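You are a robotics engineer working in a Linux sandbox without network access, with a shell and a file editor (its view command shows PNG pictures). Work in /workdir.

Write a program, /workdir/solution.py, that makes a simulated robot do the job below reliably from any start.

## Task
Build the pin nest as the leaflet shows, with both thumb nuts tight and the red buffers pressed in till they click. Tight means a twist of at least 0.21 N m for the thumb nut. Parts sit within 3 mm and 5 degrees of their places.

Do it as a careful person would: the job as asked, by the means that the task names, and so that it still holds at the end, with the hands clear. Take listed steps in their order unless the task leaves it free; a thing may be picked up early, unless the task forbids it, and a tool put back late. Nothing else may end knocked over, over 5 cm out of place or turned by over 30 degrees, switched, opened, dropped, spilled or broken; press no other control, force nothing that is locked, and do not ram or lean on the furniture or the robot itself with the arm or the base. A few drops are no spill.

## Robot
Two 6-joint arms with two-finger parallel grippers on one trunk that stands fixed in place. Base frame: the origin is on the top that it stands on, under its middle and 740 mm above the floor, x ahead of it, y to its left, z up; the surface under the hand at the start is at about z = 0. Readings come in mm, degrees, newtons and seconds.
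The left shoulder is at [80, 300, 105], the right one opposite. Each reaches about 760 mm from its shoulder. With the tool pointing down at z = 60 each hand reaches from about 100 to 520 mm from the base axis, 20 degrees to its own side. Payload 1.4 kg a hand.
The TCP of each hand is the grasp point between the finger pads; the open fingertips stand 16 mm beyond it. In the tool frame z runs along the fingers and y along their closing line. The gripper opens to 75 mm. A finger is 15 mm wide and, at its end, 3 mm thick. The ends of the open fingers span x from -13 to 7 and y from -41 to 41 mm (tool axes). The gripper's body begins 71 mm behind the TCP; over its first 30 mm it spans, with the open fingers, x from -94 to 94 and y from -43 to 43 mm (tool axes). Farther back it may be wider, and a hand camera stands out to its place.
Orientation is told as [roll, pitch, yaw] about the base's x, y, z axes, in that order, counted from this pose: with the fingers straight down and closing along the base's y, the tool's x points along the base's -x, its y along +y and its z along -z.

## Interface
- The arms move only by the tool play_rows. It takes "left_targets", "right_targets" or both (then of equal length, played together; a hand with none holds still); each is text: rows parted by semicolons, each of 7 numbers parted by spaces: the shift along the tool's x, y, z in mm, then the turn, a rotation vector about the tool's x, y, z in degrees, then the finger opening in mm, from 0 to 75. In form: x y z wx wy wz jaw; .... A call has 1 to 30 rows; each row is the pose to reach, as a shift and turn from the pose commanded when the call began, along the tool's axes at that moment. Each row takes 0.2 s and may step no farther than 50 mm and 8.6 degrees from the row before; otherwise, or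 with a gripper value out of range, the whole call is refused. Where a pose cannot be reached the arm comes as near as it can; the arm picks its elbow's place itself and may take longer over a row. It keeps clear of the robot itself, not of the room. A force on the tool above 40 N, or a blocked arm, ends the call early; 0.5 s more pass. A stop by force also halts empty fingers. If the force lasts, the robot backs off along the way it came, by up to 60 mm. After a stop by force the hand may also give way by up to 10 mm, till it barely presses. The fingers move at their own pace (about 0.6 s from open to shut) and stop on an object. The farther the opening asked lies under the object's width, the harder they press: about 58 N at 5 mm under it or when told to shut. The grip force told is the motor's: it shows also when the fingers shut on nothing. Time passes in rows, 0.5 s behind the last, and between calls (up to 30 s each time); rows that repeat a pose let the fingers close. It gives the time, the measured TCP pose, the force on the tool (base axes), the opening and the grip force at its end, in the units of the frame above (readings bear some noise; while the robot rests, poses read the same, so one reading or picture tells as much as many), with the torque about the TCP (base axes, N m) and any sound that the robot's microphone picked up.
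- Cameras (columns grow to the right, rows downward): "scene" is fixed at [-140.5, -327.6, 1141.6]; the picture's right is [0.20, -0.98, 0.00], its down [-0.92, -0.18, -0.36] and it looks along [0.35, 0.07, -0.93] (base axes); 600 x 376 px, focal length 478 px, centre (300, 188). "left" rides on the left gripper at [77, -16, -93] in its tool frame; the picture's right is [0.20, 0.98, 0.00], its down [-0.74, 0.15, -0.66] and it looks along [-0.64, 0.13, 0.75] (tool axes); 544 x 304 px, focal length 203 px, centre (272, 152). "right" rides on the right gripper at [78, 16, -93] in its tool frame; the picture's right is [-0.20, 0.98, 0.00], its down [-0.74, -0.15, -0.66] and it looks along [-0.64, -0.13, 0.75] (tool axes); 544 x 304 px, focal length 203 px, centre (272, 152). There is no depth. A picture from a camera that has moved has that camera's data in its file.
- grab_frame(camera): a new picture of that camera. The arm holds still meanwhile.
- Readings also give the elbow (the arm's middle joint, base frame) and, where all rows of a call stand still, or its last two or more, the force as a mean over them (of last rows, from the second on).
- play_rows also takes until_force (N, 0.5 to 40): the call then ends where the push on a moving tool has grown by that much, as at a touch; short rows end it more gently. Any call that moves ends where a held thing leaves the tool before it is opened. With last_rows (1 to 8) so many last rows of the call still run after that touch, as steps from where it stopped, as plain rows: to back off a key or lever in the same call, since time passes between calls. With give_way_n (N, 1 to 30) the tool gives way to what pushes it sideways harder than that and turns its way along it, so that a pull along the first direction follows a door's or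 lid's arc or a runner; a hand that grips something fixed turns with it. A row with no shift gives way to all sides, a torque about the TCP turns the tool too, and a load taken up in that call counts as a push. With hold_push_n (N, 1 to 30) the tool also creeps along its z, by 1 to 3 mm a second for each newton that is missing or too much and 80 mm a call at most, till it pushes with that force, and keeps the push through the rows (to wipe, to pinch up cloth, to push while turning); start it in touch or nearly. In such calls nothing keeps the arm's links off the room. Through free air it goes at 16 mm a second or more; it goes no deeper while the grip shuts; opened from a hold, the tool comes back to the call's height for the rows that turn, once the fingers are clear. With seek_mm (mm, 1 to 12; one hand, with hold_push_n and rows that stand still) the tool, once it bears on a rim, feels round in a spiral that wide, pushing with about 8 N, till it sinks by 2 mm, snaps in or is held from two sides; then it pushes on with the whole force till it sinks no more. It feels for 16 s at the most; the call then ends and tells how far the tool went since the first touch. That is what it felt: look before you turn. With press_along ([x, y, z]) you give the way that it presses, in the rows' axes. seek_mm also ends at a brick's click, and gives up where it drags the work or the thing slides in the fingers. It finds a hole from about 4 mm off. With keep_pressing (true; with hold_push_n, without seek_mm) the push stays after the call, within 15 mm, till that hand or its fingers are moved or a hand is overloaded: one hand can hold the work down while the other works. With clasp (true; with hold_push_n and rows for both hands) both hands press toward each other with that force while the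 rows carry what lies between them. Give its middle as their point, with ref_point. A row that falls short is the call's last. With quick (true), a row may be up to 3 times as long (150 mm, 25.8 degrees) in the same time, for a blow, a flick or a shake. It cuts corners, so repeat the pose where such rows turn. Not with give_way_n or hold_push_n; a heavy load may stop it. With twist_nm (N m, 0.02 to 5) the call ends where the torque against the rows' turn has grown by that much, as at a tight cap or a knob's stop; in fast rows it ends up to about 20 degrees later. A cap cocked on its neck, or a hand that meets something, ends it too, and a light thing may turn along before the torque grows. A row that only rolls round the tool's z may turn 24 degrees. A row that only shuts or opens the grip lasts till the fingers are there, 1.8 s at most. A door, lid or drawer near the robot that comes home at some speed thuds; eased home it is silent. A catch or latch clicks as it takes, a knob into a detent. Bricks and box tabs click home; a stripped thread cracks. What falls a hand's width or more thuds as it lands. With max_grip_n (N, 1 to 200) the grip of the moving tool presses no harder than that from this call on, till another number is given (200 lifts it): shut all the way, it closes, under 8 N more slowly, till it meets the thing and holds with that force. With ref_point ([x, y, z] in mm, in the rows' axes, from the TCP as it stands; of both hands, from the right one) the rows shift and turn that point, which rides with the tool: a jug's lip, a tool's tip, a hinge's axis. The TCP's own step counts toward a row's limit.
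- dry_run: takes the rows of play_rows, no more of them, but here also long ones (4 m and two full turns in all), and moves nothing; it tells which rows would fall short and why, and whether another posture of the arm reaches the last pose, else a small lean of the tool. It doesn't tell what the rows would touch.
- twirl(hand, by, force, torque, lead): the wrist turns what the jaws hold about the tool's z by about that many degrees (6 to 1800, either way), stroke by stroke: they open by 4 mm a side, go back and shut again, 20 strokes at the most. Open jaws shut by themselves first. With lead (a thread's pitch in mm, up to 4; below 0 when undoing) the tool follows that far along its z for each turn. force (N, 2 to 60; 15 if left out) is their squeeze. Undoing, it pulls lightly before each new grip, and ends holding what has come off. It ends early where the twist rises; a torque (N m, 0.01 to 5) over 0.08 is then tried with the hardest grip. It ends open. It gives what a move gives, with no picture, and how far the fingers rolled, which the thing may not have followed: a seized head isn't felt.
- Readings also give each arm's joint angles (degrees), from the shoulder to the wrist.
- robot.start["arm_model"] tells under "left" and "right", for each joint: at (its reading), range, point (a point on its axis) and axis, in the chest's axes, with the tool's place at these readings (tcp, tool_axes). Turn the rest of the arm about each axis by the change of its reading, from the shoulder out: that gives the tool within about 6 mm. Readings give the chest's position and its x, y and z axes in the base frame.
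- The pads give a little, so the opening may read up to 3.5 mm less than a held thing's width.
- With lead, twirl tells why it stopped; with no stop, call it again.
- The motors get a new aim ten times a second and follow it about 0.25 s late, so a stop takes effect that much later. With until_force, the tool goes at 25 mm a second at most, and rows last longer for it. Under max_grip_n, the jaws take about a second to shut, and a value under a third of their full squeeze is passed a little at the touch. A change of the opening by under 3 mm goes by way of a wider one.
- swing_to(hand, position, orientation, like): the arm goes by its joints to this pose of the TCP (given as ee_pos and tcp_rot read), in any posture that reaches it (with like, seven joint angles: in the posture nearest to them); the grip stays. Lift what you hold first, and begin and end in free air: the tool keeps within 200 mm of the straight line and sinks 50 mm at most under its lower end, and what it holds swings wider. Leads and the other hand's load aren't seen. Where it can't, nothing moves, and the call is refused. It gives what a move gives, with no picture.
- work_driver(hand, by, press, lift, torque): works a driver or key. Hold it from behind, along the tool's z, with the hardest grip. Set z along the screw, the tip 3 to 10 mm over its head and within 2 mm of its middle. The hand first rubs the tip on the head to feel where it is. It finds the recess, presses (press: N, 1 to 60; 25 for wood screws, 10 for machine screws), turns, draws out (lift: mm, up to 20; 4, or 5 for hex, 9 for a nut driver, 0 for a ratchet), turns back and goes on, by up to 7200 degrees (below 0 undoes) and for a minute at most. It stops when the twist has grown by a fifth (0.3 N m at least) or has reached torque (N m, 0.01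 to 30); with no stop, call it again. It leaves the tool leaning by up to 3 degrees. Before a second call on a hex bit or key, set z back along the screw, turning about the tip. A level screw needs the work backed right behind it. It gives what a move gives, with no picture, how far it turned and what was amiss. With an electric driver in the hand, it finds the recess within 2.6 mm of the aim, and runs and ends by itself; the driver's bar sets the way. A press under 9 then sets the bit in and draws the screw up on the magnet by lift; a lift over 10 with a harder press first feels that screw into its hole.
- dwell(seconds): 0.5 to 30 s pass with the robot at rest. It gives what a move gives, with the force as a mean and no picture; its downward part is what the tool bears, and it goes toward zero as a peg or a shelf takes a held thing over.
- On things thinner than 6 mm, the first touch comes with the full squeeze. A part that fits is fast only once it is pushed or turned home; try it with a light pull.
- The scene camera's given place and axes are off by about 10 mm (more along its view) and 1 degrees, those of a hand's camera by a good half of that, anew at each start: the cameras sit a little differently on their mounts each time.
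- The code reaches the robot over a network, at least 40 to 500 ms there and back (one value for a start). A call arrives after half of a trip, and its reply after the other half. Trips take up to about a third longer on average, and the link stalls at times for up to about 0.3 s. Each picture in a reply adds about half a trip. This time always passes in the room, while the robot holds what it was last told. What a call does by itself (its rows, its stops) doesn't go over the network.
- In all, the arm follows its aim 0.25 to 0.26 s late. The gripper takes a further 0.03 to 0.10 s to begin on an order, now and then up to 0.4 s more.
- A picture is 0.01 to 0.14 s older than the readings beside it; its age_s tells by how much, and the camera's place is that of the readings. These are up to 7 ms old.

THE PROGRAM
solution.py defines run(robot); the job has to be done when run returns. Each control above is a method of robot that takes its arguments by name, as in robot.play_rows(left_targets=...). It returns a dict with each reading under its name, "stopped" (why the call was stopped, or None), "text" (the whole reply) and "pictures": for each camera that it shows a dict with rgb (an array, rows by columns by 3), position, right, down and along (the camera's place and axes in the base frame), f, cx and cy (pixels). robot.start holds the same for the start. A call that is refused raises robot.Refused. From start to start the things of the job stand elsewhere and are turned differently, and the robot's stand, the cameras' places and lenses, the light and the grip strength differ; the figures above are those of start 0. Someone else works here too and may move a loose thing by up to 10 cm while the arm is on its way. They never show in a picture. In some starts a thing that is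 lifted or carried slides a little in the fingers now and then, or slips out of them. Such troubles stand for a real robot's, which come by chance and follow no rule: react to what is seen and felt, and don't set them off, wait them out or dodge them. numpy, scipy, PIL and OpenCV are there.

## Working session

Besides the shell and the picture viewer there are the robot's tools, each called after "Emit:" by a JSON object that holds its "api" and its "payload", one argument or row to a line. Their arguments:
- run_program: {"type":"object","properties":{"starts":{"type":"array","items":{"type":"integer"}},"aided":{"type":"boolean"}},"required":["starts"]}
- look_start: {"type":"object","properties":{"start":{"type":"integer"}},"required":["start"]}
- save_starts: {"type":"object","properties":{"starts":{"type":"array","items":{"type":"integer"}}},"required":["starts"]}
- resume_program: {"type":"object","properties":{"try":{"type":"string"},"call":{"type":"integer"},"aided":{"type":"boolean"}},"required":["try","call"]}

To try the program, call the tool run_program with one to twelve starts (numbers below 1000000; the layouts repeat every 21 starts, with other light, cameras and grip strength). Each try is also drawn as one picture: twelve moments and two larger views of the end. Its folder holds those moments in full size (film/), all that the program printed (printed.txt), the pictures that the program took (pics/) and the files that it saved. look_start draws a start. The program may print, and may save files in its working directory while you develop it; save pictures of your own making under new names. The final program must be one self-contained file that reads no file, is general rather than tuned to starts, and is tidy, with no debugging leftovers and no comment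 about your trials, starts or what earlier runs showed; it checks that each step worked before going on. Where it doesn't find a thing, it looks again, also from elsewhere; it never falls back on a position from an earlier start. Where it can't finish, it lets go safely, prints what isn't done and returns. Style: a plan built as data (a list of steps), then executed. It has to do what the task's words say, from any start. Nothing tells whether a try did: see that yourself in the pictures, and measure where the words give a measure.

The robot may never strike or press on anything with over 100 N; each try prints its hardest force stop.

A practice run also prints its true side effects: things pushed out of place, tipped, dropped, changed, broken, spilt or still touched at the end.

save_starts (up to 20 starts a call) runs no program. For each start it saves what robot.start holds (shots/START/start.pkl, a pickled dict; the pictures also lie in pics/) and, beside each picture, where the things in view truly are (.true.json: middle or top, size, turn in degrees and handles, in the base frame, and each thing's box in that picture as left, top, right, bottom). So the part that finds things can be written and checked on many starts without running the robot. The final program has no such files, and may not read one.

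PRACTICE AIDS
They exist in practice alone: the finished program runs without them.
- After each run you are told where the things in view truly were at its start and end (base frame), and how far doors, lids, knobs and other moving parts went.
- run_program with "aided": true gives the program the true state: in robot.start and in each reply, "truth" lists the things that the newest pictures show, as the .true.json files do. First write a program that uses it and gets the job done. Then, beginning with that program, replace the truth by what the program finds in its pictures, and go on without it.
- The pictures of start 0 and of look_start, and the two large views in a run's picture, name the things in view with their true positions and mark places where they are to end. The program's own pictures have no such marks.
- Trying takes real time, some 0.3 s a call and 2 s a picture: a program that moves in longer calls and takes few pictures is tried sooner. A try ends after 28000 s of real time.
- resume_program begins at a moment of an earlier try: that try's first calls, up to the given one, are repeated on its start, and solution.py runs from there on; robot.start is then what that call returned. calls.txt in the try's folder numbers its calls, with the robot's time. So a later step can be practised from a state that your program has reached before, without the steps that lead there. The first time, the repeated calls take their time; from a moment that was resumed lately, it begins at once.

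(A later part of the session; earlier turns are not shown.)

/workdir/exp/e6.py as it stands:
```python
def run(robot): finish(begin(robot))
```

```bash
cd /workdir && wc -l src/*.py exp/dbg.py exp/e6.py && cat src/a_geometry.py src/b_shapes.py
```

```text
   185 src/a_geometry.py
   172 src/b_shapes.py
   161 src/c_vision.py
   124 src/d_calibration.py
   273 src/e_finding.py
   147 src/f_scene.py
   255 src/g_hand.py
   238 src/h_planning.py
   498 src/i_job.py
    68 exp/dbg.py
     1 exp/e6.py
  2122 total
"""Build the pin nest: seven pins, two sleeves, the keeper, two thumb nuts and two buffers.

Lengths are in mm and angles in degrees. A pose is a 4x4 matrix; a step is six numbers,
a shift and a rotation vector, both along the base axes.
"""
import itertools
from collections import Counter, namedtuple
from contextlib import suppress
from functools import cache, cached_property

import cv2
import numpy as np
from scipy.sparse.csgraph import shortest_path
from scipy.spatial.transform import Rotation

DEG = np.pi / 180
UP = np.array([0.0, 0.0, 1.0])


# ---------------------------------------------------------------- poses

def rot_x(angle):
    c, s = np.cos(angle * DEG), np.sin(angle * DEG)
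    return np.array([[1, 0, 0], [0, c, -s], [0, s, c]])


def rot_y(angle):
    c, s = np.cos(angle * DEG), np.sin(angle * DEG)
    return np.array([[c, 0, s], [0, 1, 0], [-s, 0, c]])


def rot_z(angle):
    c, s = np.cos(angle * DEG), np.sin(angle * DEG)
    return np.array([[c, -s, 0], [s, c, 0], [0, 0, 1]])


def rot_vector(vector):
    return cv2.Rodrigues(np.asarray(vector, float) * DEG)[0]


def pose(place=(0, 0, 0), axes=np.eye(3)):
    result = np.eye(4)
    result[:3, :3], result[:3, 3] = axes, place
    return result


def inverse(frame):
    return pose(-frame[:3, 3] @ frame[:3, :3], frame[:3, :3].T)


def out_of(frame, points):
    return np.asarray(points) @ frame[:3, :3].T + frame[:3, 3]


def into(frame, points):
    return (points - frame[:3, 3]) @ frame[:3, :3]


def nudged(frame, step):
    return pose(frame[:3, 3] + step[:3], rot_vector(step[3:]) @ frame[:3, :3])


def raised(frame, height):
    return pose(frame[:3, 3] + height * UP, frame[:3, :3])


def step_between(start, end):
    turn = Rotation.from_matrix(end[:3, :3] @ start[:3, :3].T).as_rotvec(degrees=True)
    return np.r_[end[:3, 3] - start[:3, 3], turn]


def lever(arm):
    """Matrix that turns a step of a body into the step of a point of it at `arm`."""
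    x, y, z = arm * DEG
    result = np.eye(6)
    result[:3, 3:] = [[0, z, -y], [-z, 0, x], [y, -x, 0]]
    return result


def spread(*deviations):
    return np.diag(np.square(np.array(deviations, float)))


def length(vectors):
    return np.sqrt(np.sum(np.square(vectors), axis=-1))


def unit(vectors):
    return vectors / (length(vectors)[..., None] + 1e-9)


def heading(vector):
    return np.arctan2(vector[1], vector[0]) / DEG


def lean_of(frame):
    return np.arccos(np.clip(frame[2, 2], -1, 1)) / DEG


# ---------------------------------------------------------------- arm kinematics

SIDES = {"left": 1, "right": -1}
JOINT_MIN = np.array([-148.0, -88, 2, -88, 2, -118])
JOINT_MAX = np.array([173.0, 118, 175, 88, 178, 118])
FINGERS_DOWN = np.diag([-1.0, 1, -1])
UPPER_ARM, FOREARM, WRIST_LINK = 264.0, np.array([245.0, 0, 60]), 74.0
WRIST_TO_TCP = np.array([-44, 0, -166.3])


def arm_foot(side):
    return np.array([60.0, 300 * side, 105])


def arm_chain(side, joints):
    """Tool pose, and the shoulder, elbow and two wrist points."""
    axes = rot_z(-side * joints[0])
    shoulder = arm_foot(side) + 20 * axes[:, 0]
    axes = axes @ rot_y(joints[1])
    elbow = shoulder + UPPER_ARM * axes[:, 2]
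    axes = axes @ rot_y(joints[2] - 90)
    wrist = elbow + axes @ FOREARM
    axes = axes @ rot_y(joints[3] - 90)
    knuckle = wrist - WRIST_LINK * axes[:, 2]
    axes = axes @ rot_x(side * (joints[4] - 90)) @ rot_z(side * joints[5])
    return pose(knuckle + axes @ WRIST_TO_TCP, axes @ FINGERS_DOWN), np.array([shoulder, elbow, wrist, knuckle])


def tool_at(side, joints):
    return arm_chain(side, joints)[0]


def joints_for(side, tool):
    """Joint angles for a tool pose, elbow up; NaN where it is out of reach."""
    axes = tool[:3, :3] @ FINGERS_DOWN
    knuckle = tool[:3, 3] - axes @ WRIST_TO_TCP - arm_foot(side)
    swing = heading(knuckle)
    local = rot_z(-swing) @ axes
    sway = np.arcsin(np.clip(-local[1, 2], -1, 1)) / DEG
    pitch = np.arctan2(local[0, 2], local[2, 2])
    roll = np.arctan2(local[1, 0], local[1, 1]) / DEG
    out = np.hypot(knuckle[0], knuckle[1]) - 20 + WRIST_LINK * np.sin(pitch)
    up = knuckle[2] + WRIST_LINK * np.cos(pitch)
    forearm = length(FOREARM)
    cosine = (out ** 2 + up ** 2 - UPPER_ARM ** 2 - forearm ** 2) / (2 * UPPER_ARM * forearm)
    if abs(cosine) > 0.97:
        return np.full(6, np.nan)
    bend = np.arccos(cosine)
    shoulder = (np.arctan2(out, up) - np.arctan2(forearm * np.sin(bend), UPPER_ARM + forearm * cosine)) / DEG
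    elbow = (bend + np.arctan2(FOREARM[2], FOREARM[0])) / DEG
    return np.array([-side * swing, shoulder, elbow, pitch / DEG + 180 - shoulder - elbow, 90 + side * sway, side * roll])


def joint_room(joints):
    """How far the tightest joint is from its limit."""
    return float(np.nan_to_num(np.minimum(joints - JOINT_MIN, JOINT_MAX - joints), nan=-99).min())


def weight_torques(side, joints):
    """Rough torque of the arm's own weight on each joint, in N m."""
    tool, (shoulder, elbow, wrist, knuckle) = arm_chain(side, joints)
    centres = np.array([(shoulder + elbow) / 2, (elbow + wrist) / 2, knuckle, knuckle + 70 * tool[:3, 2]])
    weights = np.array([12.7, 9.8, 8.3, 7.4]) / 1000
    ahead = rot_z(-side * joints[0])[:, 0]
    pitches = [weights[k:] @ (centres[k:] - pivot) @ ahead for k, pivot in enumerate((shoulder, elbow, wrist))]
    sway = weights[3] * 70 * np.sin((90 - joints[4]) * DEG)
    return np.array([0, *pitches, sway, 0])


def tool_pose(place, yaw=0.0, tilt=0.0):
    """Fingers down, then tilted forward about their closing line."""
    return pose(place, rot_z(yaw) @ rot_y(-tilt) @ FINGERS_DOWN)


def yaw_of(tool):
    return heading(tool[:3, 1]) - 90


def tool_reading(reply, name):
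    axes = Rotation.from_euler("xyz", reply[name + "_tcp_rot"], degrees=True).as_matrix()
    return pose(reply[name + "_ee_pos"], axes @ FINGERS_DOWN)


def camera_reading(frame):
    u, _, v = np.linalg.svd(np.array([frame["right"], frame["down"], frame["along"]]).T)
    return pose(frame["position"], u @ v)


# ---------------------------------------------------------------- shapes

def line_points(start, end, spacing):
    """Points along a line, each followed by its direction."""
    start, end = np.array(start, float), np.array(end, float)
    count = max(int(length(end - start) / spacing), 1)
    points = start + np.outer((np.arange(count) + 0.5) / count, end - start)
    return np.hstack([points, np.tile(unit(end - start), (count, 1))])


def ring_points(centre, radius, spacing):
    count = max(int(2 * np.pi * radius / spacing), 12)
    angles = np.arange(count) * 2 * np.pi / count
    c, s, zero = np.cos(angles), np.sin(angles), np.zeros(count)
    return np.stack([radius * c, radius * s, zero, -s, c, zero], 1) + [*centre, 0, 0, 0]


class Section:
    """Signed distance to a flat figure: a polygon with round holes."""
    CELL, BORDER = 0.25, 30

    def __init__(self, polygon, holes=()):
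        polygon = np.array(polygon, float)
        self.corner = polygon.min(0) - self.BORDER
        columns, rows = ((polygon.max(0) + self.BORDER - self.corner) / self.CELL).astype(int)
        solid = np.zeros((rows, columns), np.uint8)
        cv2.fillPoly(solid, [np.int32((polygon - self.corner) / self.CELL)], 1)
        for x, y, radius in holes:
            cv2.circle(solid, np.int32(([x, y] - self.corner) / self.CELL).tolist(), int(radius / self.CELL), 0, -1)
        outside, inside = (cv2.distanceTransform(side, cv2.DIST_L2, 5) for side in (1 - solid, solid))
        self.table = (outside - inside) * self.CELL

    def distance(self, x, y):
        columns = ((x - self.corner[0]) / self.CELL).astype(int).clip(0, self.table.shape[1] - 1)
        rows = ((y - self.corner[1]) / self.CELL).astype(int).clip(0, self.table.shape[0] - 1)
        return self.table[rows, columns]


class Turned:
    """A solid of revolution about z; `profile` runs upward as (radius, z), `rings` are its visible creases."""

    def __init__(self, profile, rings, spacing=2.0):
        self.profile, self.spacing = np.array(profile, float), spacing
        self.section = Section(np.vstack([self.profile, self.profile[::-1] * [-1, 1]]))
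        self.rings = np.vstack([ring_points((0, 0, z), radius, spacing) for radius, z in rings])
        self.radius, self.height = self.profile.max(0)
        self.reach = length(self.profile - [0, self.height / 2]).max() + self.height / 2
        self.skin = np.vstack([ring_points((0, 0, z), radius, 9)[:, :3] for radius, z in profile])

    def distance(self, points):
        return self.section.distance(np.hypot(points[..., 0], points[..., 1]), points[..., 2])

    def edges(self, eye):
        found = [self.rings]
        away, bearing = np.hypot(eye[0], eye[1]) + 1e-6, np.arctan2(eye[1], eye[0])
        for (r0, z0), (r1, z1) in zip(self.profile, self.profile[1:]):
            cosine = (r0 + (r1 - r0) / (z1 - z0) * (eye[2] - z0)) / away if z1 > z0 + 1.5 else 1
            if abs(cosine) < 0.95:
                for angle in bearing + np.arccos(cosine) * np.array([-1, 1]):
                    c, s = np.cos(angle), np.sin(angle)
                    found.append(line_points((r0 * c, r0 * s, z0), (r1 * c, r1 * s, z1), self.spacing))
        return np.vstack(found)


class Plate:
    """A flat plate on z = 0 with an anticlockwise outline and holes given as (x, y, radius)."""

    def __init__(self, outline, holes, height, spacing=4.0):
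        self.outline, self.holes, self.height = np.array(outline, float), np.array(holes, float), height
        self.section, self.footprint = Section(outline, holes), Section(outline)
        self.reach = length(self.outline).max() + height / 2
        sides = zip(self.outline, np.roll(self.outline, -1, 0))
        self.foot = np.vstack([line_points((*a, 0), (*b, 0), spacing) for a, b in sides if length(b - a) > 12])
        rims = [ring_points((x, y, height), radius, spacing) for x, y, radius in holes]
        self.face = np.vstack([self.foot + [0, 0, height, 0, 0, 0], *rims])
        self.skin = (self.face[::3, :3] * [1, 1, 0])

    def distance(self, points):
        above = np.abs(points[..., 2] - self.height / 2) - self.height / 2
        return np.maximum(self.section.distance(points[..., 0], points[..., 1]), above)

    def edges(self, eye):
        sight = unit(eye - self.foot[:, :3])
        facing = sight[:, 0] * self.foot[:, 4] - sight[:, 1] * self.foot[:, 3]
        return np.vstack([self.face, self.foot[facing > 0.3][::2]])


def mirrored(quarter):
    """A whole outline from its corners in the first quadrant."""
    half = [*quarter, *[(-x, y) for x, y in quarter[::-1]]]
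    return [*half, *[(-x, -y) for x, y in half]]


def chamfered(half_x, half_y, cut):
    return mirrored([(half_x, half_y - cut), (half_x - cut, half_y)])


PITCH, STUD_OUT = 41.5, 95.0
PIN_PLACES = [(0.0, 0.0)] + [(PITCH * np.sin(a * DEG), PITCH * np.cos(a * DEG)) for a in range(0, 360, 60)]
STUD_PLACES = [(0.0, -STUD_OUT), (0.0, STUD_OUT)]
BUFFER_PLACES = [(-47.0, -94.0), (-47.0, 94.0)]

# Where a part goes on the base: the heights at which its foot meets its hole or stud, is surely caught by it, and rests.
Seat = namedtuple("Seat", "kind spot entry caught rest")
PIN_SEATS = [Seat("steel pin" if any(spot) else "brass pin", spot, 18, 15.5, 6) for spot in PIN_PLACES]
SLEEVE_SEATS = [Seat("sleeve", spot, 48, 45.5, 18) for spot in STUD_PLACES]
KEEPER_SEAT = Seat("keeper", (0.0, 0.0), 62, 34, 30)
NUT_SEATS = [Seat("nut", spot, 48, 46.8, 38) for spot in STUD_PLACES]
BUFFER_SEATS = [Seat("buffer", spot, 18, 15.5, 8) for spot in BUFFER_PLACES]
SEATS = [*PIN_SEATS, *SLEEVE_SEATS, KEEPER_SEAT, *NUT_SEATS, *BUFFER_SEATS]

BASE = Plate(chamfered(63, 112, 5), [(*p, 6.4) for p in PIN_PLACES] + [(*p, 3.9) for p in BUFFER_PLACES], 18)
HOLDER = Plate(chamfered(82, 82, 5), [(0, 0, 6.4)] + [(x, y, 6.4) for x, y in mirrored([(54, 54)])], 18)
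KEEPER = Plate(mirrored([(58, 41.8), (17, 68.2), (17, 111)]),
               [(*p, 14.0) for p in PIN_PLACES] + [(*p, 4.2) for p in STUD_PLACES], 8)
STUD = Turned([(3.3, 0), (3.3, 30)], [(3.2, 30)])
PIN = Turned([(5.8, 0), (5.8, 12), (17.7, 12), (17.7, 23.7), (13.8, 23.7), (13.8, 46.3), (5.0, 70)],
             [(5.8, 0), (17.7, 12), (17.6, 23.2), (5.4, 70), (2.7, 70)], 2.5)
SLEEVE = Turned([(9.9, 0), (9.9, 12)], [(9.9, 0), (9.9, 12), (4.0, 12)])
NUT = Turned([(6, 0), (6, 4.6), (13.7, 4.6), (13.7, 14.3)], [(13.7, 4.6), (13.7, 14.3), (3.8, 14.3)])
BUFFER = Turned([(4.1, 0), (4.1, 11), (9.1, 11), (7.8, 27.8)], [(4.1, 0), (9.1, 11), (7.8, 27.8)])

PLATE_REST = Plate(chamfered(40, 55, 1), [], 15)
MOUNTING_PLATE = Plate(chamfered(37, 101, 3), [], 20)
ARM_FOOT = Turned([(48, 0), (48, 150)], [(48, 0)])
MAST = Turned([(54, 0), (54, 70), (45, 70), (45, 400)], [(54, 0)])

# The outline of the right hand's fingers as its camera sees them: corners for shut jaws, and the edges between them.
FINGER_CORNERS = np.array([
    [6.7, -2.6, 14.4], [6.5, -7.6, -12.3], [5.9, -23.6, -48.5], [4.9, -24.8, -68.0], [5.3, -0.4, 15.4],
    [-7.0, 0.0, 13.2], [-52.8, -2.9, -38.0], [5.9, 2.5, 15.3], [6.5, 7.1, -12.5], [6.1, 24.8, -54.2],
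    [6.4, 24.6, -62.0], [-30.0, 24.1, -62.3], [6.1, 0.0, 14.7], [-4.5, -0.8, 15.3], [-53.3, 2.2, -37.6]])
FINGER_EDGES = [(0, 1), (1, 2), (2, 3), (5, 4), (6, 5), (8, 7), (9, 8), (10, 9), (11, 10), (13, 14)]


def finger_corners(side, jaw):
    corners = FINGER_CORNERS + np.outer([-1] * 7 + [1] * 8, [0, jaw / 2, 0])
    return corners * [1, -side, 1]


class Fingers:
    """The finger outline as a shape; its edges all run with the dark side on the same hand."""
    reach = 0

    def __init__(self, side, jaw):
        corners = finger_corners(side, jaw)
        pairs = [pair[::-side] for pair in FINGER_EDGES]
        self.outline = np.vstack([line_points(*np.linspace(corners[a], corners[b], 11)[[1, -2]], 2) for a, b in pairs])

    def edges(self, eye):
        return self.outline


class Thing:
    """Something in the room: what it is, its shape and where it is believed to be."""

    def __init__(self, kind, shape, place):
        self.kind, self.shape, self.pose = kind, shape, place
        self.misses, self.fastened = 0, False

    @property
    def place(self):
        return self.pose[:3, 3]

    @property
    def middle(self):
        return out_of(self.pose, [0, 0, self.shape.height / 2])

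    def distance(self, points):
        return self.shape.distance(into(self.pose, points))
```

```bash
cd /workdir && cat src/f_scene.py src/g_hand.py
```

```text
# ---------------------------------------------------------------- what is known of the room

class Trouble(Exception):
    """A step did not work."""


class Stopped(Trouble):
    """The robot ended a move by itself."""


def shape_of(kind):
    return KEEPER if kind == "keeper" else KINDS[kind].shape


class Scene:
    """The things on the table, and a height map of whatever else stands there."""

    def __init__(self, models):
        self.models, self.things, self.sightings = models, robot_parts(), []
        self.base, self.fitted, self.setbacks = None, {}, 0
        self.clutter, self.surveyed = np.zeros(FINE.shape), np.zeros(FINE.shape, bool)

    def named(self, *kinds):
        return [thing for thing in self.things if thing.kind in kinds]

    def loose(self, *kinds):
        return [thing for thing in self.named(*kinds) if thing not in self.fitted.values()]

    def place_of(self, seat):
        return self.base.pose @ pose((*seat.spot, seat.rest))

    def missing(self):
        """How many parts of each kind are not accounted for."""
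        return Counter(seat.kind for seat in SEATS) - Counter(thing.kind for thing in self.things)

    def besides(self, *left_out):
        return [thing for thing in self.things if thing not in left_out]

    def calibrate(self, views):
        """Find the plates in the views and calibrate the arms on them; tells whether that worked."""
        plates, sightings = find_plates(views)
        if "base" not in plates or {sighting.view.model for sighting in sightings} != set(self.models):
            return False
        for slack in (3, 1, 0):
            adjust(self.models, sightings)
            for view in views:
                view.camera = nudged(view.model.camera(view.joints), view.error)
            if slack:
                sightings = sightings_of(plates.values(), views, self.things, slack)
        self.base = base = plates["base"]
        self.things += plates.values()
        ways = [base.pose, base.pose @ pose(axes=rot_z(180))]
        base.pose = max(ways, key=lambda way: sum(fit_outline([s.view], BASE, way, s.view.doubt_at(base.place), (2, 2)).score
                                                  for s in sightings if s.thing is base))
        self.things += [Thing("stud", STUD, base.pose @ pose((*place, BASE.height))) for place in STUD_PLACES]
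        if "keeper" in plates:
            self.things.append(Thing("plate rest", PLATE_REST, raised(plates["keeper"].pose, -KEEPER_REST)))
        self.sightings = sightings_of(plates.values(), views, self.things, 1)
        adjust(self.models, self.sightings)
        return True

    def has_gone(self, thing, views):
        """Whether the views show that a thing is not where it was."""
        chosen, others = near_views(views, thing.place), self.besides(thing)
        chosen = [view for view in chosen if view.outline(thing.shape, thing.pose, others)[3] > 0.45]
        if len(chosen) < 2:
            return False
        fit = fit_outline(chosen, thing.shape, thing.pose, resting_doubt(thing.pose, 3), others=others)
        if thing.kind in KINDS:
            sureness = judge(chosen, KINDS[thing.kind], fit.pose, others)
        else:
            sureness = max(fit_outline([view], thing.shape, fit.pose, view.doubt_at(thing.place), (3, 2, 2), others).score for view in chosen)
        print("   check", thing.kind, thing.middle, len(chosen), "%.2f" % sureness, step_between(thing.pose, fit.pose)[:3])  #D
        return sureness < 0.45 or length(step_between(thing.pose, fit.pose)[:2]) > 6

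    def follow_base(self, views):
        """If the base has been pushed, take note of that for all that is on it."""
        found = find_plates(views)[0].get("base") if self.has_gone(self.base, views) else None
        if found and length(found.place - self.base.place) < 130:
            move = turned_like(found.pose, self.base.pose, 180) @ inverse(self.base.pose)
            for thing in (self.base, *self.named("stud"), *self.fitted.values()):
                thing.pose = move @ thing.pose

    def find_in_seats(self, views):
        """Look for missing parts in the holes and on the studs, where they may have fallen."""
        for seat, name in itertools.product(SEATS, KINDS):
            if name in self.missing() and shape_of(name) is shape_of(seat.kind) and seat not in self.fitted:
                place = raised(self.place_of(seat), 7.5 * (name == "nut"))
                if judge(near_views(views, place[:3, 3]), KINDS[name], place, self.things) > 0.6:
                    self.things.append(Thing(name, shape_of(name), place))

    def note_seated(self):
        """Count the loose parts that sit in a seat of their kind as fitted."""
        for seat in SEATS:
            for thing in self.loose(seat.kind):
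                offset = into(self.place_of(seat), thing.place)
                slack = 10 if thing.shape is NUT else 2.8
                if seat not in self.fitted and length(offset[:2]) < 2.5 and abs(offset[2]) < slack and lean_of(thing.pose) < 2.5:
                    self.fitted[seat] = thing

    def take_stock(self, views, region=True):
        """Forget the loose parts that the views show to be gone, and look for all that are missing."""
        for thing in self.loose(*KINDS, "keeper"):
            if self.has_gone(thing, views):
                self.things.remove(thing)
        if "keeper" in self.missing():
            self.things += find_keeper(views, self.things)
        self.find_in_seats(views)
        self.things += find_parts(views, self.missing(), self.things, region)
        self.note_seated()

    def map_clutter(self, views):
        """Give a height to all that is neither table nor a known thing: low if it is small, sloping up if large."""
        foreign, count = fused(views, unlike_wood, 12)
        self.surveyed = count > 0
        taken = (foreign > 0.75) & self.surveyed
        for thing in self.things:
            level = FINE.points + thing.middle[2] * UP * (thing.shape.height < 100) + UP
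            taken &= thing.distance(level) > 14
        taken = cv2.morphologyEx(taken.astype(np.uint8), cv2.MORPH_OPEN, np.ones((4, 4), np.uint8))
        taken = cv2.morphologyEx(taken, cv2.MORPH_CLOSE, np.ones((9, 9), np.uint8))
        depth = cv2.distanceTransform(taken, cv2.DIST_L2, 5) * FINE.cell
        labels = cv2.connectedComponents(taken)[1]
        large = np.isin(labels, labels[depth > 62])
        swept = np.min([length((FINE.points - arm_foot(side))[..., :2]) for side in SIDES.values()], 0) < 430
        self.clutter = np.where(large, np.minimum(2.9 * depth + 5, np.where(swept, 130, 270)), 30.0 * taken)
        self.clutter = cv2.dilate(self.clutter, np.ones((3, 3), np.uint8))

    def clearance(self, points, ignore=()):
        """The least distance of the points from the things and the clutter, up to 25 mm."""
        heights = self.clutter[FINE.cells(points)]
        least = np.min(np.where(heights > 0, points[:, 2] - heights, 25), initial=25)
        low, high = points.min(0), points.max(0)
        for thing in self.besides(*ignore):
            middle, span = thing.middle, thing.shape.reach + 25
            if np.all(middle > low - span) and np.all(middle < high + span):
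                near = points[np.abs(points - middle).max(1) < span]
                least = np.min(thing.distance(near), initial=least)
        return float(least)

    def free_spots(self, radius, ignore=()):
        """Places on the table with bare wood all round them."""
        spots = np.array(list(itertools.product(range(130, 440, 25), range(-650, 651, 25), [0.0])))
        patch = table_shifts(radius, 12) + 5 * UP
        return [spot for spot in spots if self.surveyed[FINE.cells(spot + patch)].all() and self.clearance(spot + patch, ignore) > 8]


# ---------------------------------------------------------------- moving a hand

FRICTION_LAG = np.array([0.45, 0.95, 0.85, 0.68, 0.78, 0.85])
STIFFNESS = np.array([80, 80, 80, 10, 10, 10]) * DEG
LEAST_MOVE = np.array([0.1, 0.12, 0.12, 0.14, 0.14, 0.3])
WEIGHTS = {PIN: 3.1, KEEPER: 2.0, SLEEVE: 0.2, NUT: 0.2, BUFFER: 0.05}


@cache
def finger_points(jaw):
    points = []
    for z in (16, 12, 8, 4, 0, -6, -12, -20, -28, -38, -50, -62):
        far = np.interp(z, (-62, -38, 13, 16), (-58, -54, -8, -6))
        thickness = np.interp(z, (-52, -12, 16), (25, 7.5, 3))
        for x in np.linspace(far, 6.7, int((6.7 - far) / 6) + 2):
            outer = 3 + (thickness - 3) * np.interp(x, (far, far / 2), (0.4, 1))
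            points += [(x, way * (jaw / 2 + y), z) for way in (-1, 1) for y in (0, outer)]
    return np.array(points)


def body_points(side):
    rails = itertools.product(np.linspace(-92, 6, 8), np.linspace(-48, 48, 8), [-69])
    camera = itertools.product((62, 80, 97), -side * np.array([-4, 16, 36]), (-83, -105, -125))
    barrel = [ring_points((-44, 0, z), 46, 20)[:, :3] for z in (-100, -135, -170, -205)]
    return np.vstack([list(rails), list(camera), *barrel])


class Hand:
    """One arm. Poses given to it and told by it are true ones; it allows for friction and for the arm's errors."""

    def __init__(self, robot, name):
        self.robot, self.name, self.side = robot, name, SIDES[name]
        self.command = tool_reading(robot.start, name)
        self.model = ArmModel(self.side, inverse(self.command) @ camera_reading(robot.start["pictures"][name]))
        self.reply, self.reading, self.play = robot.start, joints_for(self.side, self.command), np.zeros(6)
        self.lags = np.array([-FRICTION_LAG, 0 * FRICTION_LAG, FRICTION_LAG])
        self.jaw, self.held, self.grip, self.heard = 75.0, None, None, ""
        self.body = body_points(self.side)

    @property
    def joints(self):
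        return self.reading + self.play

    @property
    def tool(self):
        return self.model.tool(self.joints)

    @property
    def opening(self):
        return self.reply[self.name + "_gripper_width"]

    @property
    def gripping(self):
        return self.opening > 5

    @property
    def twist(self):
        """The torque with which something resists a clockwise turn of the hand."""
        return self.reply[self.name + "_ft_torque"][2]

    def note(self, reply):
        reading = joints_for(self.side, tool_reading(reply, self.name))
        self.play = np.clip(self.play - (reading - self.reading), -BACKLASH, BACKLASH)
        self.reply, self.reading = reply, reading
        self.heard += reply["text"].partition("heard:")[2]

    def call(self, control, **arguments):
        try:
            self.note(getattr(self.robot, control)(**arguments))
        except self.robot.Refused as refusal:
            raise Trouble(f"the robot refused a move: {refusal}") from refusal

    def send(self, commands, **options):
        """Play commanded poses as rows."""
        for first in range(0, len(commands), 30):
            batch = commands[first:first + 30]
            steps = [step_between(pose(), inverse(self.command) @ command) for command in batch]
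            rows = ";".join(" ".join(f"{value:.3f}" for value in (*step, self.jaw)) for step in steps)
            self.call("play_rows", **{self.name + "_targets": rows}, **options)
            self.command, stopped = batch[-1], self.reply["stopped"]
            if stopped:
                self.take_over()
                raise Stopped(stopped)
            if self.held is not None and not self.gripping:
                raise Trouble(f"the {self.held.kind} has left the fingers")

    def take_over(self):
        """After a move that the robot has ended by itself, command the present pose so that the command is known again."""
        self.command = tool_reading(self.reply, self.name)
        angles = Rotation.from_matrix(self.command[:3, :3] @ FINGERS_DOWN).as_euler("xyz", degrees=True)
        self.call("swing_to", hand=self.name, position=self.command[:3, 3].tolist(), orientation=angles.tolist(),
                  like=list(self.reply[self.name + "_joint angles"]))

    def between(self, start, end, pace):
        """Joint angles from start to end, no more than `pace` mm a row apart."""
        whole = step_between(tool_at(self.side, start), tool_at(self.side, end))
        for count in itertools.count(max(int(length(whole[:3]) / pace), 1)):
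            path = np.linspace(start, end, count + 1)
            tools = [tool_at(self.side, joints) for joints in path]
            steps = np.array([step_between(a, b) for a, b in zip(tools, tools[1:])])
            if length(steps[:, :3]).max() <= pace and length(steps[:, 3:]).max() <= min(pace / 2, 7.5):
                return list(path[1:])

    def slopes(self, joints, point):
        """How a point of the hand moves, in mm for a degree of each joint."""
        places = [out_of(self.model.tool(joints + 0.1 * row), point) for row in np.eye(7, 6, -1)]
        return (np.array(places[1:]) - places[0]).T / 0.1

    def strain(self, joints, point, force):
        """How far the joints must be told beyond where they are to push with a force at a point of the hand."""
        return force @ self.slopes(joints, point) / DEG / 1000 / STIFFNESS

    def aim(self, joints, way):
        """The command that brings the joints to these angles when they come the given way, with their load."""
        edges = np.where(np.abs(way) > LEAST_MOVE, np.sign(way), 0).astype(int) + 1
        aim = joints - self.play * (edges == 1) + self.lags[edges, range(6)]
        if self.held is not None:
            shape = self.held.shape
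            aim += self.strain(joints, out_of(self.grip, shape.height / 2 * UP), WEIGHTS[shape] * UP)
        return aim

    def run(self, aims, pace=42, rest=2):
        """Command the joint angles one after the other, and the last for some more rows."""
        path = [joints_for(self.side, self.command)]
        for aim in aims:
            path += self.between(path[-1], aim, pace)
        self.send([tool_at(self.side, joints) for joints in path[1:] + path[-1:] * rest])

    def follow(self, waypoints, pace=42, rest=2, pause=0):
        """Go through the given joint angles, leading each joint by its friction."""
        aims = [self.aim(end, end - start) for start, end in zip([self.joints, *waypoints], waypoints)]
        self.run([aim for aim in aims[:-1] for _ in range(1 + pause)] + aims[-1:], pace, rest)

    def shift(self, step):
        """Turn the joints a little in free air, and learn from it how far each one trails."""
        start, told = self.joints, np.abs(step) > LEAST_MOVE
        self.run([self.aim(start + step, step)], 10)
        short = (start + step - self.joints).clip(-0.6, 0.6) * told
        self.lags[[0, 2]] += np.where([step < 0, step > 0], 0.65, 0.25) * short
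        self.lags[1] = (self.lags[0] + self.lags[2]) / 2

    def line_to(self, goal, spacing=12):
        """Joint angles along a straight line of the tool."""
        start, step = self.tool, step_between(self.tool, goal)
        count = int(max(length(step[:3]) / spacing, length(step[3:]) / 4)) + 1
        path = [self.model.joints(nudged(start, step * k / count)) for k in range(1, count + 1)]
        if min(map(joint_room, path)) < -3:
            raise Trouble(f"the {self.name} hand cannot go there in a straight line")
        return list(np.clip(path, JOINT_MIN + 1, JOINT_MAX - 1))

    def slide(self, goal, pace=20):
        self.follow(self.line_to(goal), pace)

    def rise(self, height):
        """Go straight up by this much, or as far as the arm reaches."""
        goals = [raised(self.tool, share * height) for share in (1, 0.7, 0.4, 0.2)]
        goal = next((goal for goal in goals if joint_room(self.model.joints(goal)) > -1), None)
        self.follow([self.joints - [0, height / 7, 0, 0, 0, 0]] if goal is None else self.line_to(goal), 20)

    def settle(self, goal, point, tolerance=1.5, tries=3):
        """Work the joints out of their friction till a point of the hand is where it should be."""
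        wanted = self.model.joints(goal)
        for _ in range(tries):
            print("   settle", out_of(goal, point) - out_of(self.tool, point), wanted - self.joints)  #D
            if length(out_of(goal, point) - out_of(self.tool, point)) < tolerance:
                break
            self.shift(wanted - self.joints)

    def landing(self, point, target):
        """The turns of the shoulder's pitch and of the wrist that take a point of the hand to a target."""
        step = np.zeros(6)
        step[[1, 3, 4]] = np.linalg.solve(self.slopes(self.joints, point)[:, [1, 3, 4]], target - out_of(self.tool, point))
        return step

    def trim(self, point, target, tries=4):
        """Turn the wrist till the shoulder alone would set a point of the hand down on the target."""
        for _ in range(tries):
            step = self.landing(point, target) * [0, 0, 0, 1, 1, 0]
            print("   trim", step[3:5], self.lags[[0, 2], 3:5].T.ravel())  #D
            if np.abs(step).max() < 0.17:
                break
            self.shift(step)

    def land(self, point, target, wobble=()):
        """Lower a point of the hand to a target by the shoulder alone; a wobble of the wrist eases it into a hole."""
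        step = self.landing(point, target) * [0, 1, 0, 0, 0, 0]
        aim = self.aim(self.joints + step, step)
        circle = [aim + [0, 0, 0, *(size * rot_z(60 * k)[:2, 0]), 0] for k, size in enumerate(wobble)]
        self.run([*self.between(joints_for(self.side, self.command), aim, 5), aim, *circle, aim], rest=1)

    def reach_down(self, point, target):
        """Bring a point of the hand, which is a little over a target in free air, right onto it."""
        self.trim(point, target, 2)
        self.land(point, target)
        for _ in range(2):
            step = self.landing(point, target)
            if length(out_of(self.tool, point) - target) > 2:
                self.shift(step)

    def press(self, goal, point, force, pace=8):
        """Go down to a pose in a straight line, then bear down at a point of the hand without bending the wrist."""
        path = self.line_to(goal, 6)
        aims = [self.aim(end, path[-1] - self.joints) for end in path]
        self.run([*aims, aims[-1] + self.strain(path[-1], point, -force * UP)], pace)

    def yaw_about(self, centre):
        """The tool's yaw, counted from the direction in which a point lies from the arm."""
        return (yaw_of(self.tool) - heading(centre - arm_foot(self.side)) + 180) % 360 - 180

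    def spin(self, tool, centre, yaw, pace, jaw, **options):
        """Set the jaws, then turn a tool pose about the upright line through a point, from the present yaw to this one."""
        start, ahead = self.yaw_about(centre), heading(centre - arm_foot(self.side)) - yaw_of(tool)
        turns = ahead + np.linspace(start, yaw, int(abs(yaw - start) / pace) + 2)[1:]
        path = [self.model.joints(pose(centre, rot_z(turn)) @ pose(-centre) @ tool) for turn in turns]
        if min(map(joint_room, path)) < 0:
            raise Trouble(f"the {self.name} hand cannot turn so far")
        aims = [tool_at(self.side, self.aim(end, end - before)) for before, end in zip([self.joints, *path], path)]
        first = [self.command] * (jaw != self.jaw)
        self.jaw = jaw
        self.send([*first, *aims, aims[-1]], quick=True, **options)

    def set_jaw(self, opening, **options):
        self.jaw = opening
        self.send([self.command], **options)

    def wait(self, seconds):
        self.run([], rest=round(seconds / 0.2))

    def points(self, joints, jaw, load=None):
        """Points on the hand, on its wrist and on what it carries."""
        tool = self.model.tool(joints)
        _, elbow, wrist, knuckle = arm_chain(self.side, joints)[1]
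        links = np.linspace(elbow, wrist, 6)[2:, None] + 38 * np.array([[1, 0, 0], [-1, 0, 0], [0, 1, 0], [0, -1, 0], [0, 0, -1]])
        own = [finger_points(round(jaw)), self.body] + ([] if load is None else [load])
        return np.vstack([out_of(tool, np.vstack(own)), links.reshape(-1, 3)])

    def load(self):
        return None if self.held is None else out_of(self.grip, self.held.shape.skin)

    def grab(self):
        frame = self.robot.grab_frame(camera=self.name)["pictures"][self.name]
        self.reading = joints_for(self.side, camera_reading(frame) @ inverse(self.model.told_mount))
        return frame, self.joints, self.opening

    def look(self):
        frame, joints, jaw = self.grab()
        return View(frame, self.model, joints, jaw)


SURVEY = ([(swing, -12, 98, 76, 66, 90) for swing in (-105, -65, -25, 15, 50)]
          + [(swing, 0, 92, 82, 90, 0) for swing in (55, 0, -55)]
          + [(swing, -5, 90, 81, 115, -90) for swing in (-60, -20, 20, 60)])
PARKED = np.array([-20.0, -12, 98, 76, 90, 0])
```

```bash
cd /workdir && cat src/h_planning.py
```

```text
# ---------------------------------------------------------------- planning

# How a kind of part is held: its width between the pads, the opening to come down with, how far beyond the TCP
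# the pads take it, at what height on the part, how far over that the hand stops to look,
# and at what leans it may be put down, the best first.
Hold = namedtuple("Hold", "width opening depth height hover leans")
HOLDS = {
    PIN: Hold(27, 45, 6, 37.5, 58, (0, 99)),
    SLEEVE: Hold(20, 36, 11, 8, 35, (0, 20, 35)),
    NUT: Hold(28, 42, 11, 9.5, 35, (0, 12, 22, 90, 100)),
    BUFFER: Hold(17.5, 34, 9, 22, 40, (0, 94, 115, 130)),
    KEEPER: Hold(34, 50, 10, 4, 40, (0,)),
}
TILTS = (0, 10, -10, 20, -20, 30, 38)
TAB_GRIP = 82.0
PIN_SHOULDER = {1: 47.5, -1: 51.0}
NUT_OPENING = 37
SAFE_HEIGHT = 84.0
RELAY_COST = 120
FAVOURED_ROLLS = (0, 50, -50, 85, -85)
Stance = namedtuple("Stance", "cost tool")
NO_STANCE = Stance(np.inf, None)


def cheapest(options, default):
    return min((option for option in options if option[0] < np.inf), key=lambda option: option[0], default=default)


def grip_at(shape, tilt, room=50.0, slant=0.0, height=None, yaw=0):
    """The pose of a part in fingers that lean by `tilt` against its axis.

    The fingers take it nearer to their tips where they have little room to the table and come at a slant.
    """
    hold = HOLDS[shape]
    depth = np.clip(16 - (room - 2.5 - 7 * abs(np.sin(slant * DEG))) / np.cos(slant * DEG), hold.depth, 14.5)
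    pads = tool_pose((0, TAB_GRIP * (shape is KEEPER), height or hold.height), yaw, tilt)
    return inverse(pads @ pose((0, 0, -depth)))


def tilt_in(grip):
    """How far the fingers lean against the axis of the part that they hold."""
    return np.arctan2(-grip[0, 2], -grip[2, 2]) / DEG


def grips_for(shape, place=pose()):
    """The ways to take a part that rests in this pose, each after how awkward it is."""
    lean, ways = lean_of(place), (1, -1)
    room = out_of(place, HOLDS[shape].height * UP)[2]
    if shape is KEEPER:
        return [(abs(tilt), grip_at(shape, tilt, room, tilt, yaw=90 * way)) for tilt in TILTS for way in ways]
    if lean < 25:
        return [(abs(tilt) / 2, grip_at(shape, tilt, room, tilt)) for tilt in TILTS]
    if shape is PIN:
        return [(50 - 5 * way + abs(slant) / 2, grip_at(shape, way * (lean - slant), room, slant, PIN_SHOULDER[way]))
                for slant in (0, 12, -12, 24, -24, 36) for way in ways]
    return [(200 - 4 * slant, grip_at(shape, way * (lean - slant), room, slant)) for slant in (42, 38, 32, 20, 0) for way in ways]


def spun(shape, place):
    """The poses that a part cannot be told from, as far as a hand from above could use them."""
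    if shape is KEEPER:
        spins = (0, 180)
    elif abs(place[2, 2]) > 0.9:
        spins = range(0, 360, 15)
    else:
        spins = heading(place[2]) + np.array([0, 180])[:, None] + [0, 12, -12, 24, -24, 34, -34]
    return [place @ pose(axes=rot_z(spin)) for spin in np.ravel(spins)]


def stance_cost(hand, scene, tool, jaw, rise, ignore):
    """How awkward a tool pose and the way up from it are; infinite if they are out of reach or blocked.

    After each setback another roll of the wrist is favoured, so that the same thing is not tried twice.
    """
    if tool[2, 2] > -0.5 or length(tool[:3, 3] - arm_foot(hand.side)) > 680:
        return np.inf
    path = [hand.model.joints(raised(tool, height)) for height in (0, rise)]
    room = min(map(joint_room, path))
    if room < 3:
        return np.inf
    points = hand.points(path[0], jaw)
    if points[:, 2].min() < 1:
        return np.inf
    gap = scene.clearance(np.vstack([points + height * UP for height in np.arange(0, rise + 1, 12)]), ignore)
    if gap < 1.0:
        return np.inf
    sway, roll = path[0][4] - 90, path[0][5] - FAVOURED_ROLLS[scene.setbacks % len(FAVOURED_ROLLS)]
    return 60 / min(gap, 15) + 40 / min(room, 20) + (roll / 40) ** 2 + (sway / 15) ** 2 + 60 * tool[2, 1] ** 2


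def best_stance(hand, scene, places, grip, jaw, rise, ignore=()):
    """The least awkward tool pose that has a part in this grip at one of the places."""
    tools = [place @ inverse(grip) for place in places]
    return cheapest((Stance(stance_cost(hand, scene, tool, jaw, rise, ignore), tool) for tool in tools), NO_STANCE)


def taking_stance(hand, scene, thing, place, grip):
    hold = HOLDS[thing.shape]
    return best_stance(hand, scene, spun(thing.shape, place), grip, hold.opening, hold.hover, [thing])


def stroke_yaws(hand, scene, seat):
    """The longest run of yaws, counted from the stud's direction, through which a hand can turn a nut clockwise."""
    tcp = (scene.place_of(seat) @ inverse(grip_at(NUT, 0)))[:3, 3]
    bearing, ignore = heading(tcp - arm_foot(hand.side)), [hand.held, scene.fitted.get(seat)]
    runs = itertools.groupby(range(98, -99, -14),
                             lambda yaw: stance_cost(hand, scene, tool_pose(tcp, bearing + yaw), NUT_OPENING, 12, ignore) < np.inf)
    return max((list(run) for free, run in runs if free), key=len, default=[])


def seat_stance(hand, scene, seat, grip):
    """The tool pose that has a part in this grip in its seat; for a nut, it is the one that begins a stroke."""
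    shape, place = shape_of(seat.kind), scene.place_of(seat)
    places = spun(shape, place)
    if shape is NUT:
        yaws = stroke_yaws(hand, scene, seat) if abs(tilt_in(grip)) < 8 else []
        ahead = heading(place[:3, 3] - arm_foot(hand.side)) - yaw_of(place @ inverse(grip))
        places = [place @ pose(axes=rot_z(ahead + yaws[1 + scene.setbacks % 3]))] if len(yaws) > 9 else []
    return best_stance(hand, scene, places, grip, HOLDS[shape].width + 6, SAFE_HEIGHT - seat.rest, [hand.held, scene.fitted.get(seat)])


def ways_on(hands, scene, seat, place):
    """For a part that rests in this pose: each hand and grip, after the effort of getting it to its seat from there."""
    shape, ways = shape_of(seat.kind), []
    for hand in hands:
        swung = min(seat_stance(hand, scene, seat, grip_at(shape, 10)).cost, RELAY_COST) if shape is PIN else None
        for effort, grip in grips_for(shape, place):
            onward = swung if shape is PIN and lean_of(place) > 25 else seat_stance(hand, scene, seat, grip).cost
            ways.append((effort + min(onward, RELAY_COST), hand, grip))
    return sorted(ways, key=lambda way: way[0])


def choose_part(hands, scene, seat):
    """The hand, the part and the tool pose with which to begin on a seat."""
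    best = (np.inf, None, None, None)
    parts = scene.loose(seat.kind)
    in_the_way = [thing for thing in parts if BASE.footprint.distance(*into(scene.base.pose, thing.middle)[:2]) < 5]
    for thing in sorted(in_the_way or parts, key=lambda thing: lean_of(thing.pose)):
        for effort, hand, grip in ways_on(hands, scene, seat, thing.pose):
            effort += 25 * thing.misses
            if effort + 6 < best[0]:
                stance = taking_stance(hand, scene, thing, thing.pose, grip)
                best = cheapest([(effort + stance.cost, hand, thing, stance.tool)], best) if effort + stance.cost < best[0] else best
    if best[0] == np.inf:
        raise Trouble(f"no {seat.kind} is in sight and in reach")
    print("   chose", best[0], best[1].name, best[2].middle, "lean", lean_of(best[2].pose), "tilt", tilt_in(inverse(best[3]) @ best[2].pose))  #D
    return best[1:]


def choose_relay(hand, hands, scene, seat):
    """The tool pose that puts the held part down where it is best taken up again for its seat."""
    thing = hand.held
    shape, hold = thing.shape, HOLDS[thing.shape]
    spots = scene.free_spots(shape.reach + 10 if shape is KEEPER else 40, [thing])
    for lean in hold.leans:
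        rest = resting(shape, lean * np.sign(tilt_in(hand.grip)))
        if abs(abs(tilt_in(hand.grip)) - lean) > 50:
            continue
        options = []
        for effort, taker, grip in ways_on(hands, scene, seat, resting(shape, 0 if lean < 45 else 92))[:3]:
            def stretch(spot):
                return sum((length(spot - arm_foot(one.side)) - 330) ** 2 for one in (hand, taker))
            for spot in sorted(spots, key=stretch)[:45:3]:
                places = [pose(spot, rot_z(yaw)) @ rest for yaw in range(0, 360, 20)]
                giving = best_stance(hand, scene, places, hand.grip, hold.opening, hold.hover, [thing])
                if giving.tool is not None:
                    taking = taking_stance(taker, scene, thing, giving.tool @ hand.grip if lean > 45 else pose(spot), grip)
                    options.append((effort + giving.cost + min(taking.cost, RELAY_COST), giving.tool))
        if options:
            print("   relay", lean, cheapest(options, None)[0], cheapest(options, None)[1][:3, 3])  #D
            return cheapest(options, None)[1]
    raise Trouble(f"there is no room to put the {thing.kind} down")


def choose_swing(hand, scene, tilt):
    """A tool pose low over bare table, fingers down, from which the hand can also lean by `tilt`."""
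    here = hand.tool[:3, 3]
    for spot in sorted(scene.free_spots(40, [hand.held]), key=lambda spot: length(spot - here)):
        def cost(yaw):
            return sum(stance_cost(hand, scene, tool_pose(spot + 68 * UP, yaw, one), 30, 20, [hand.held]) for one in (0, tilt))
        effort, yaw = cheapest([(cost(yaw), yaw) for yaw in range(0, 360, 20)], (np.inf, 0))
        if effort < 30:
            return tool_pose(spot + 68 * UP, yaw)
    raise Trouble("there is no room to swing the pin upright")


def viewpoints(hand, scene, point):
    """Tool poses from which a hand's camera sees a point on the table from different sides."""
    bearing, found = heading(point - arm_foot(hand.side)), []
    for turn in (0, 70, -70):
        tools = [pose(point * [1, 1, 0], rot_z(bearing) @ rot_y(-tilt) @ rot_z(turn) @ FINGERS_DOWN) @ pose((0, 0, -away))
                 for tilt, away in ((0, 115), (15, 120), (-15, 120), (30, 135), (42, 160), (-30, 135))]
        found += [tool for tool in tools if stance_cost(hand, scene, tool, 75, 0, ()) < 35][:1]
    return found


def cruising(joints):
    return np.array([joints[0], -5, 90, 78, 90, joints[5]])


def find_way(hand, scene, goal):
    """Waypoints in joint angles that take the hand and its load to `goal` clear of everything."""
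    load, jaw = hand.load(), max(hand.jaw, hand.opening)

    def gap(path):
        points = np.vstack([hand.points(joints, jaw, load) for joints in path])
        return min(scene.clearance(points, [hand.held]), points[:, 2].min() + 5), points[:, 2].min()

    def column(end):
        lifts = [hand.model.joints(raised(hand.model.tool(end), height)) for height in (25, 50, 75, 100)]
        return [end, *itertools.takewhile(lambda joints: joint_room(joints) > 2, lifts)]

    ups, downs = column(hand.joints), column(goal)
    highs = [top + share * (cruising(top) - top) for top in (ups[-1], downs[-1]) for share in (0.3, 0.6, 1)]
    highs += [np.r_[top[0], PARKED[1:]] for top in (ups[-1], downs[-1])]
    nodes = [*ups, *highs, *downs[::-1]]
    gaps = [gap([node])[0] for node in nodes]
    costs = np.array([[12 + np.max(np.abs(a - b) * [1, 1, 1, 1, 1, 0.8]) for b in nodes] for a in nodes])
    checked = set()
    while True:
        previous = shortest_path(costs, indices=0, return_predecessors=True)[1]
        if previous[-1] < 0:
            raise Trouble(f"the {hand.name} hand finds no clear way")
        way = [len(nodes) - 1]
        while way[0] != 0:
            way.insert(0, previous[way[0]])
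        legs = [leg for leg in zip(way, way[1:]) if leg not in checked]
        if not legs:
            return [nodes[k] for k in way[1:]]
        for a, b in legs:
            checked.add((a, b))
            least, lowest = gap([nodes[a], *hand.between(nodes[a], nodes[b], 16)])
            if b < len(ups) or a >= len(nodes) - len(downs):
                costs[a, b] *= least > min(gaps[0], gaps[-1], 4) - 1.5
            else:
                costs[a, b] = (costs[a, b] + 25 * max(16 - least, 0) + 4 * max(SAFE_HEIGHT + 6 - lowest, 0)) * (least > 3)
```

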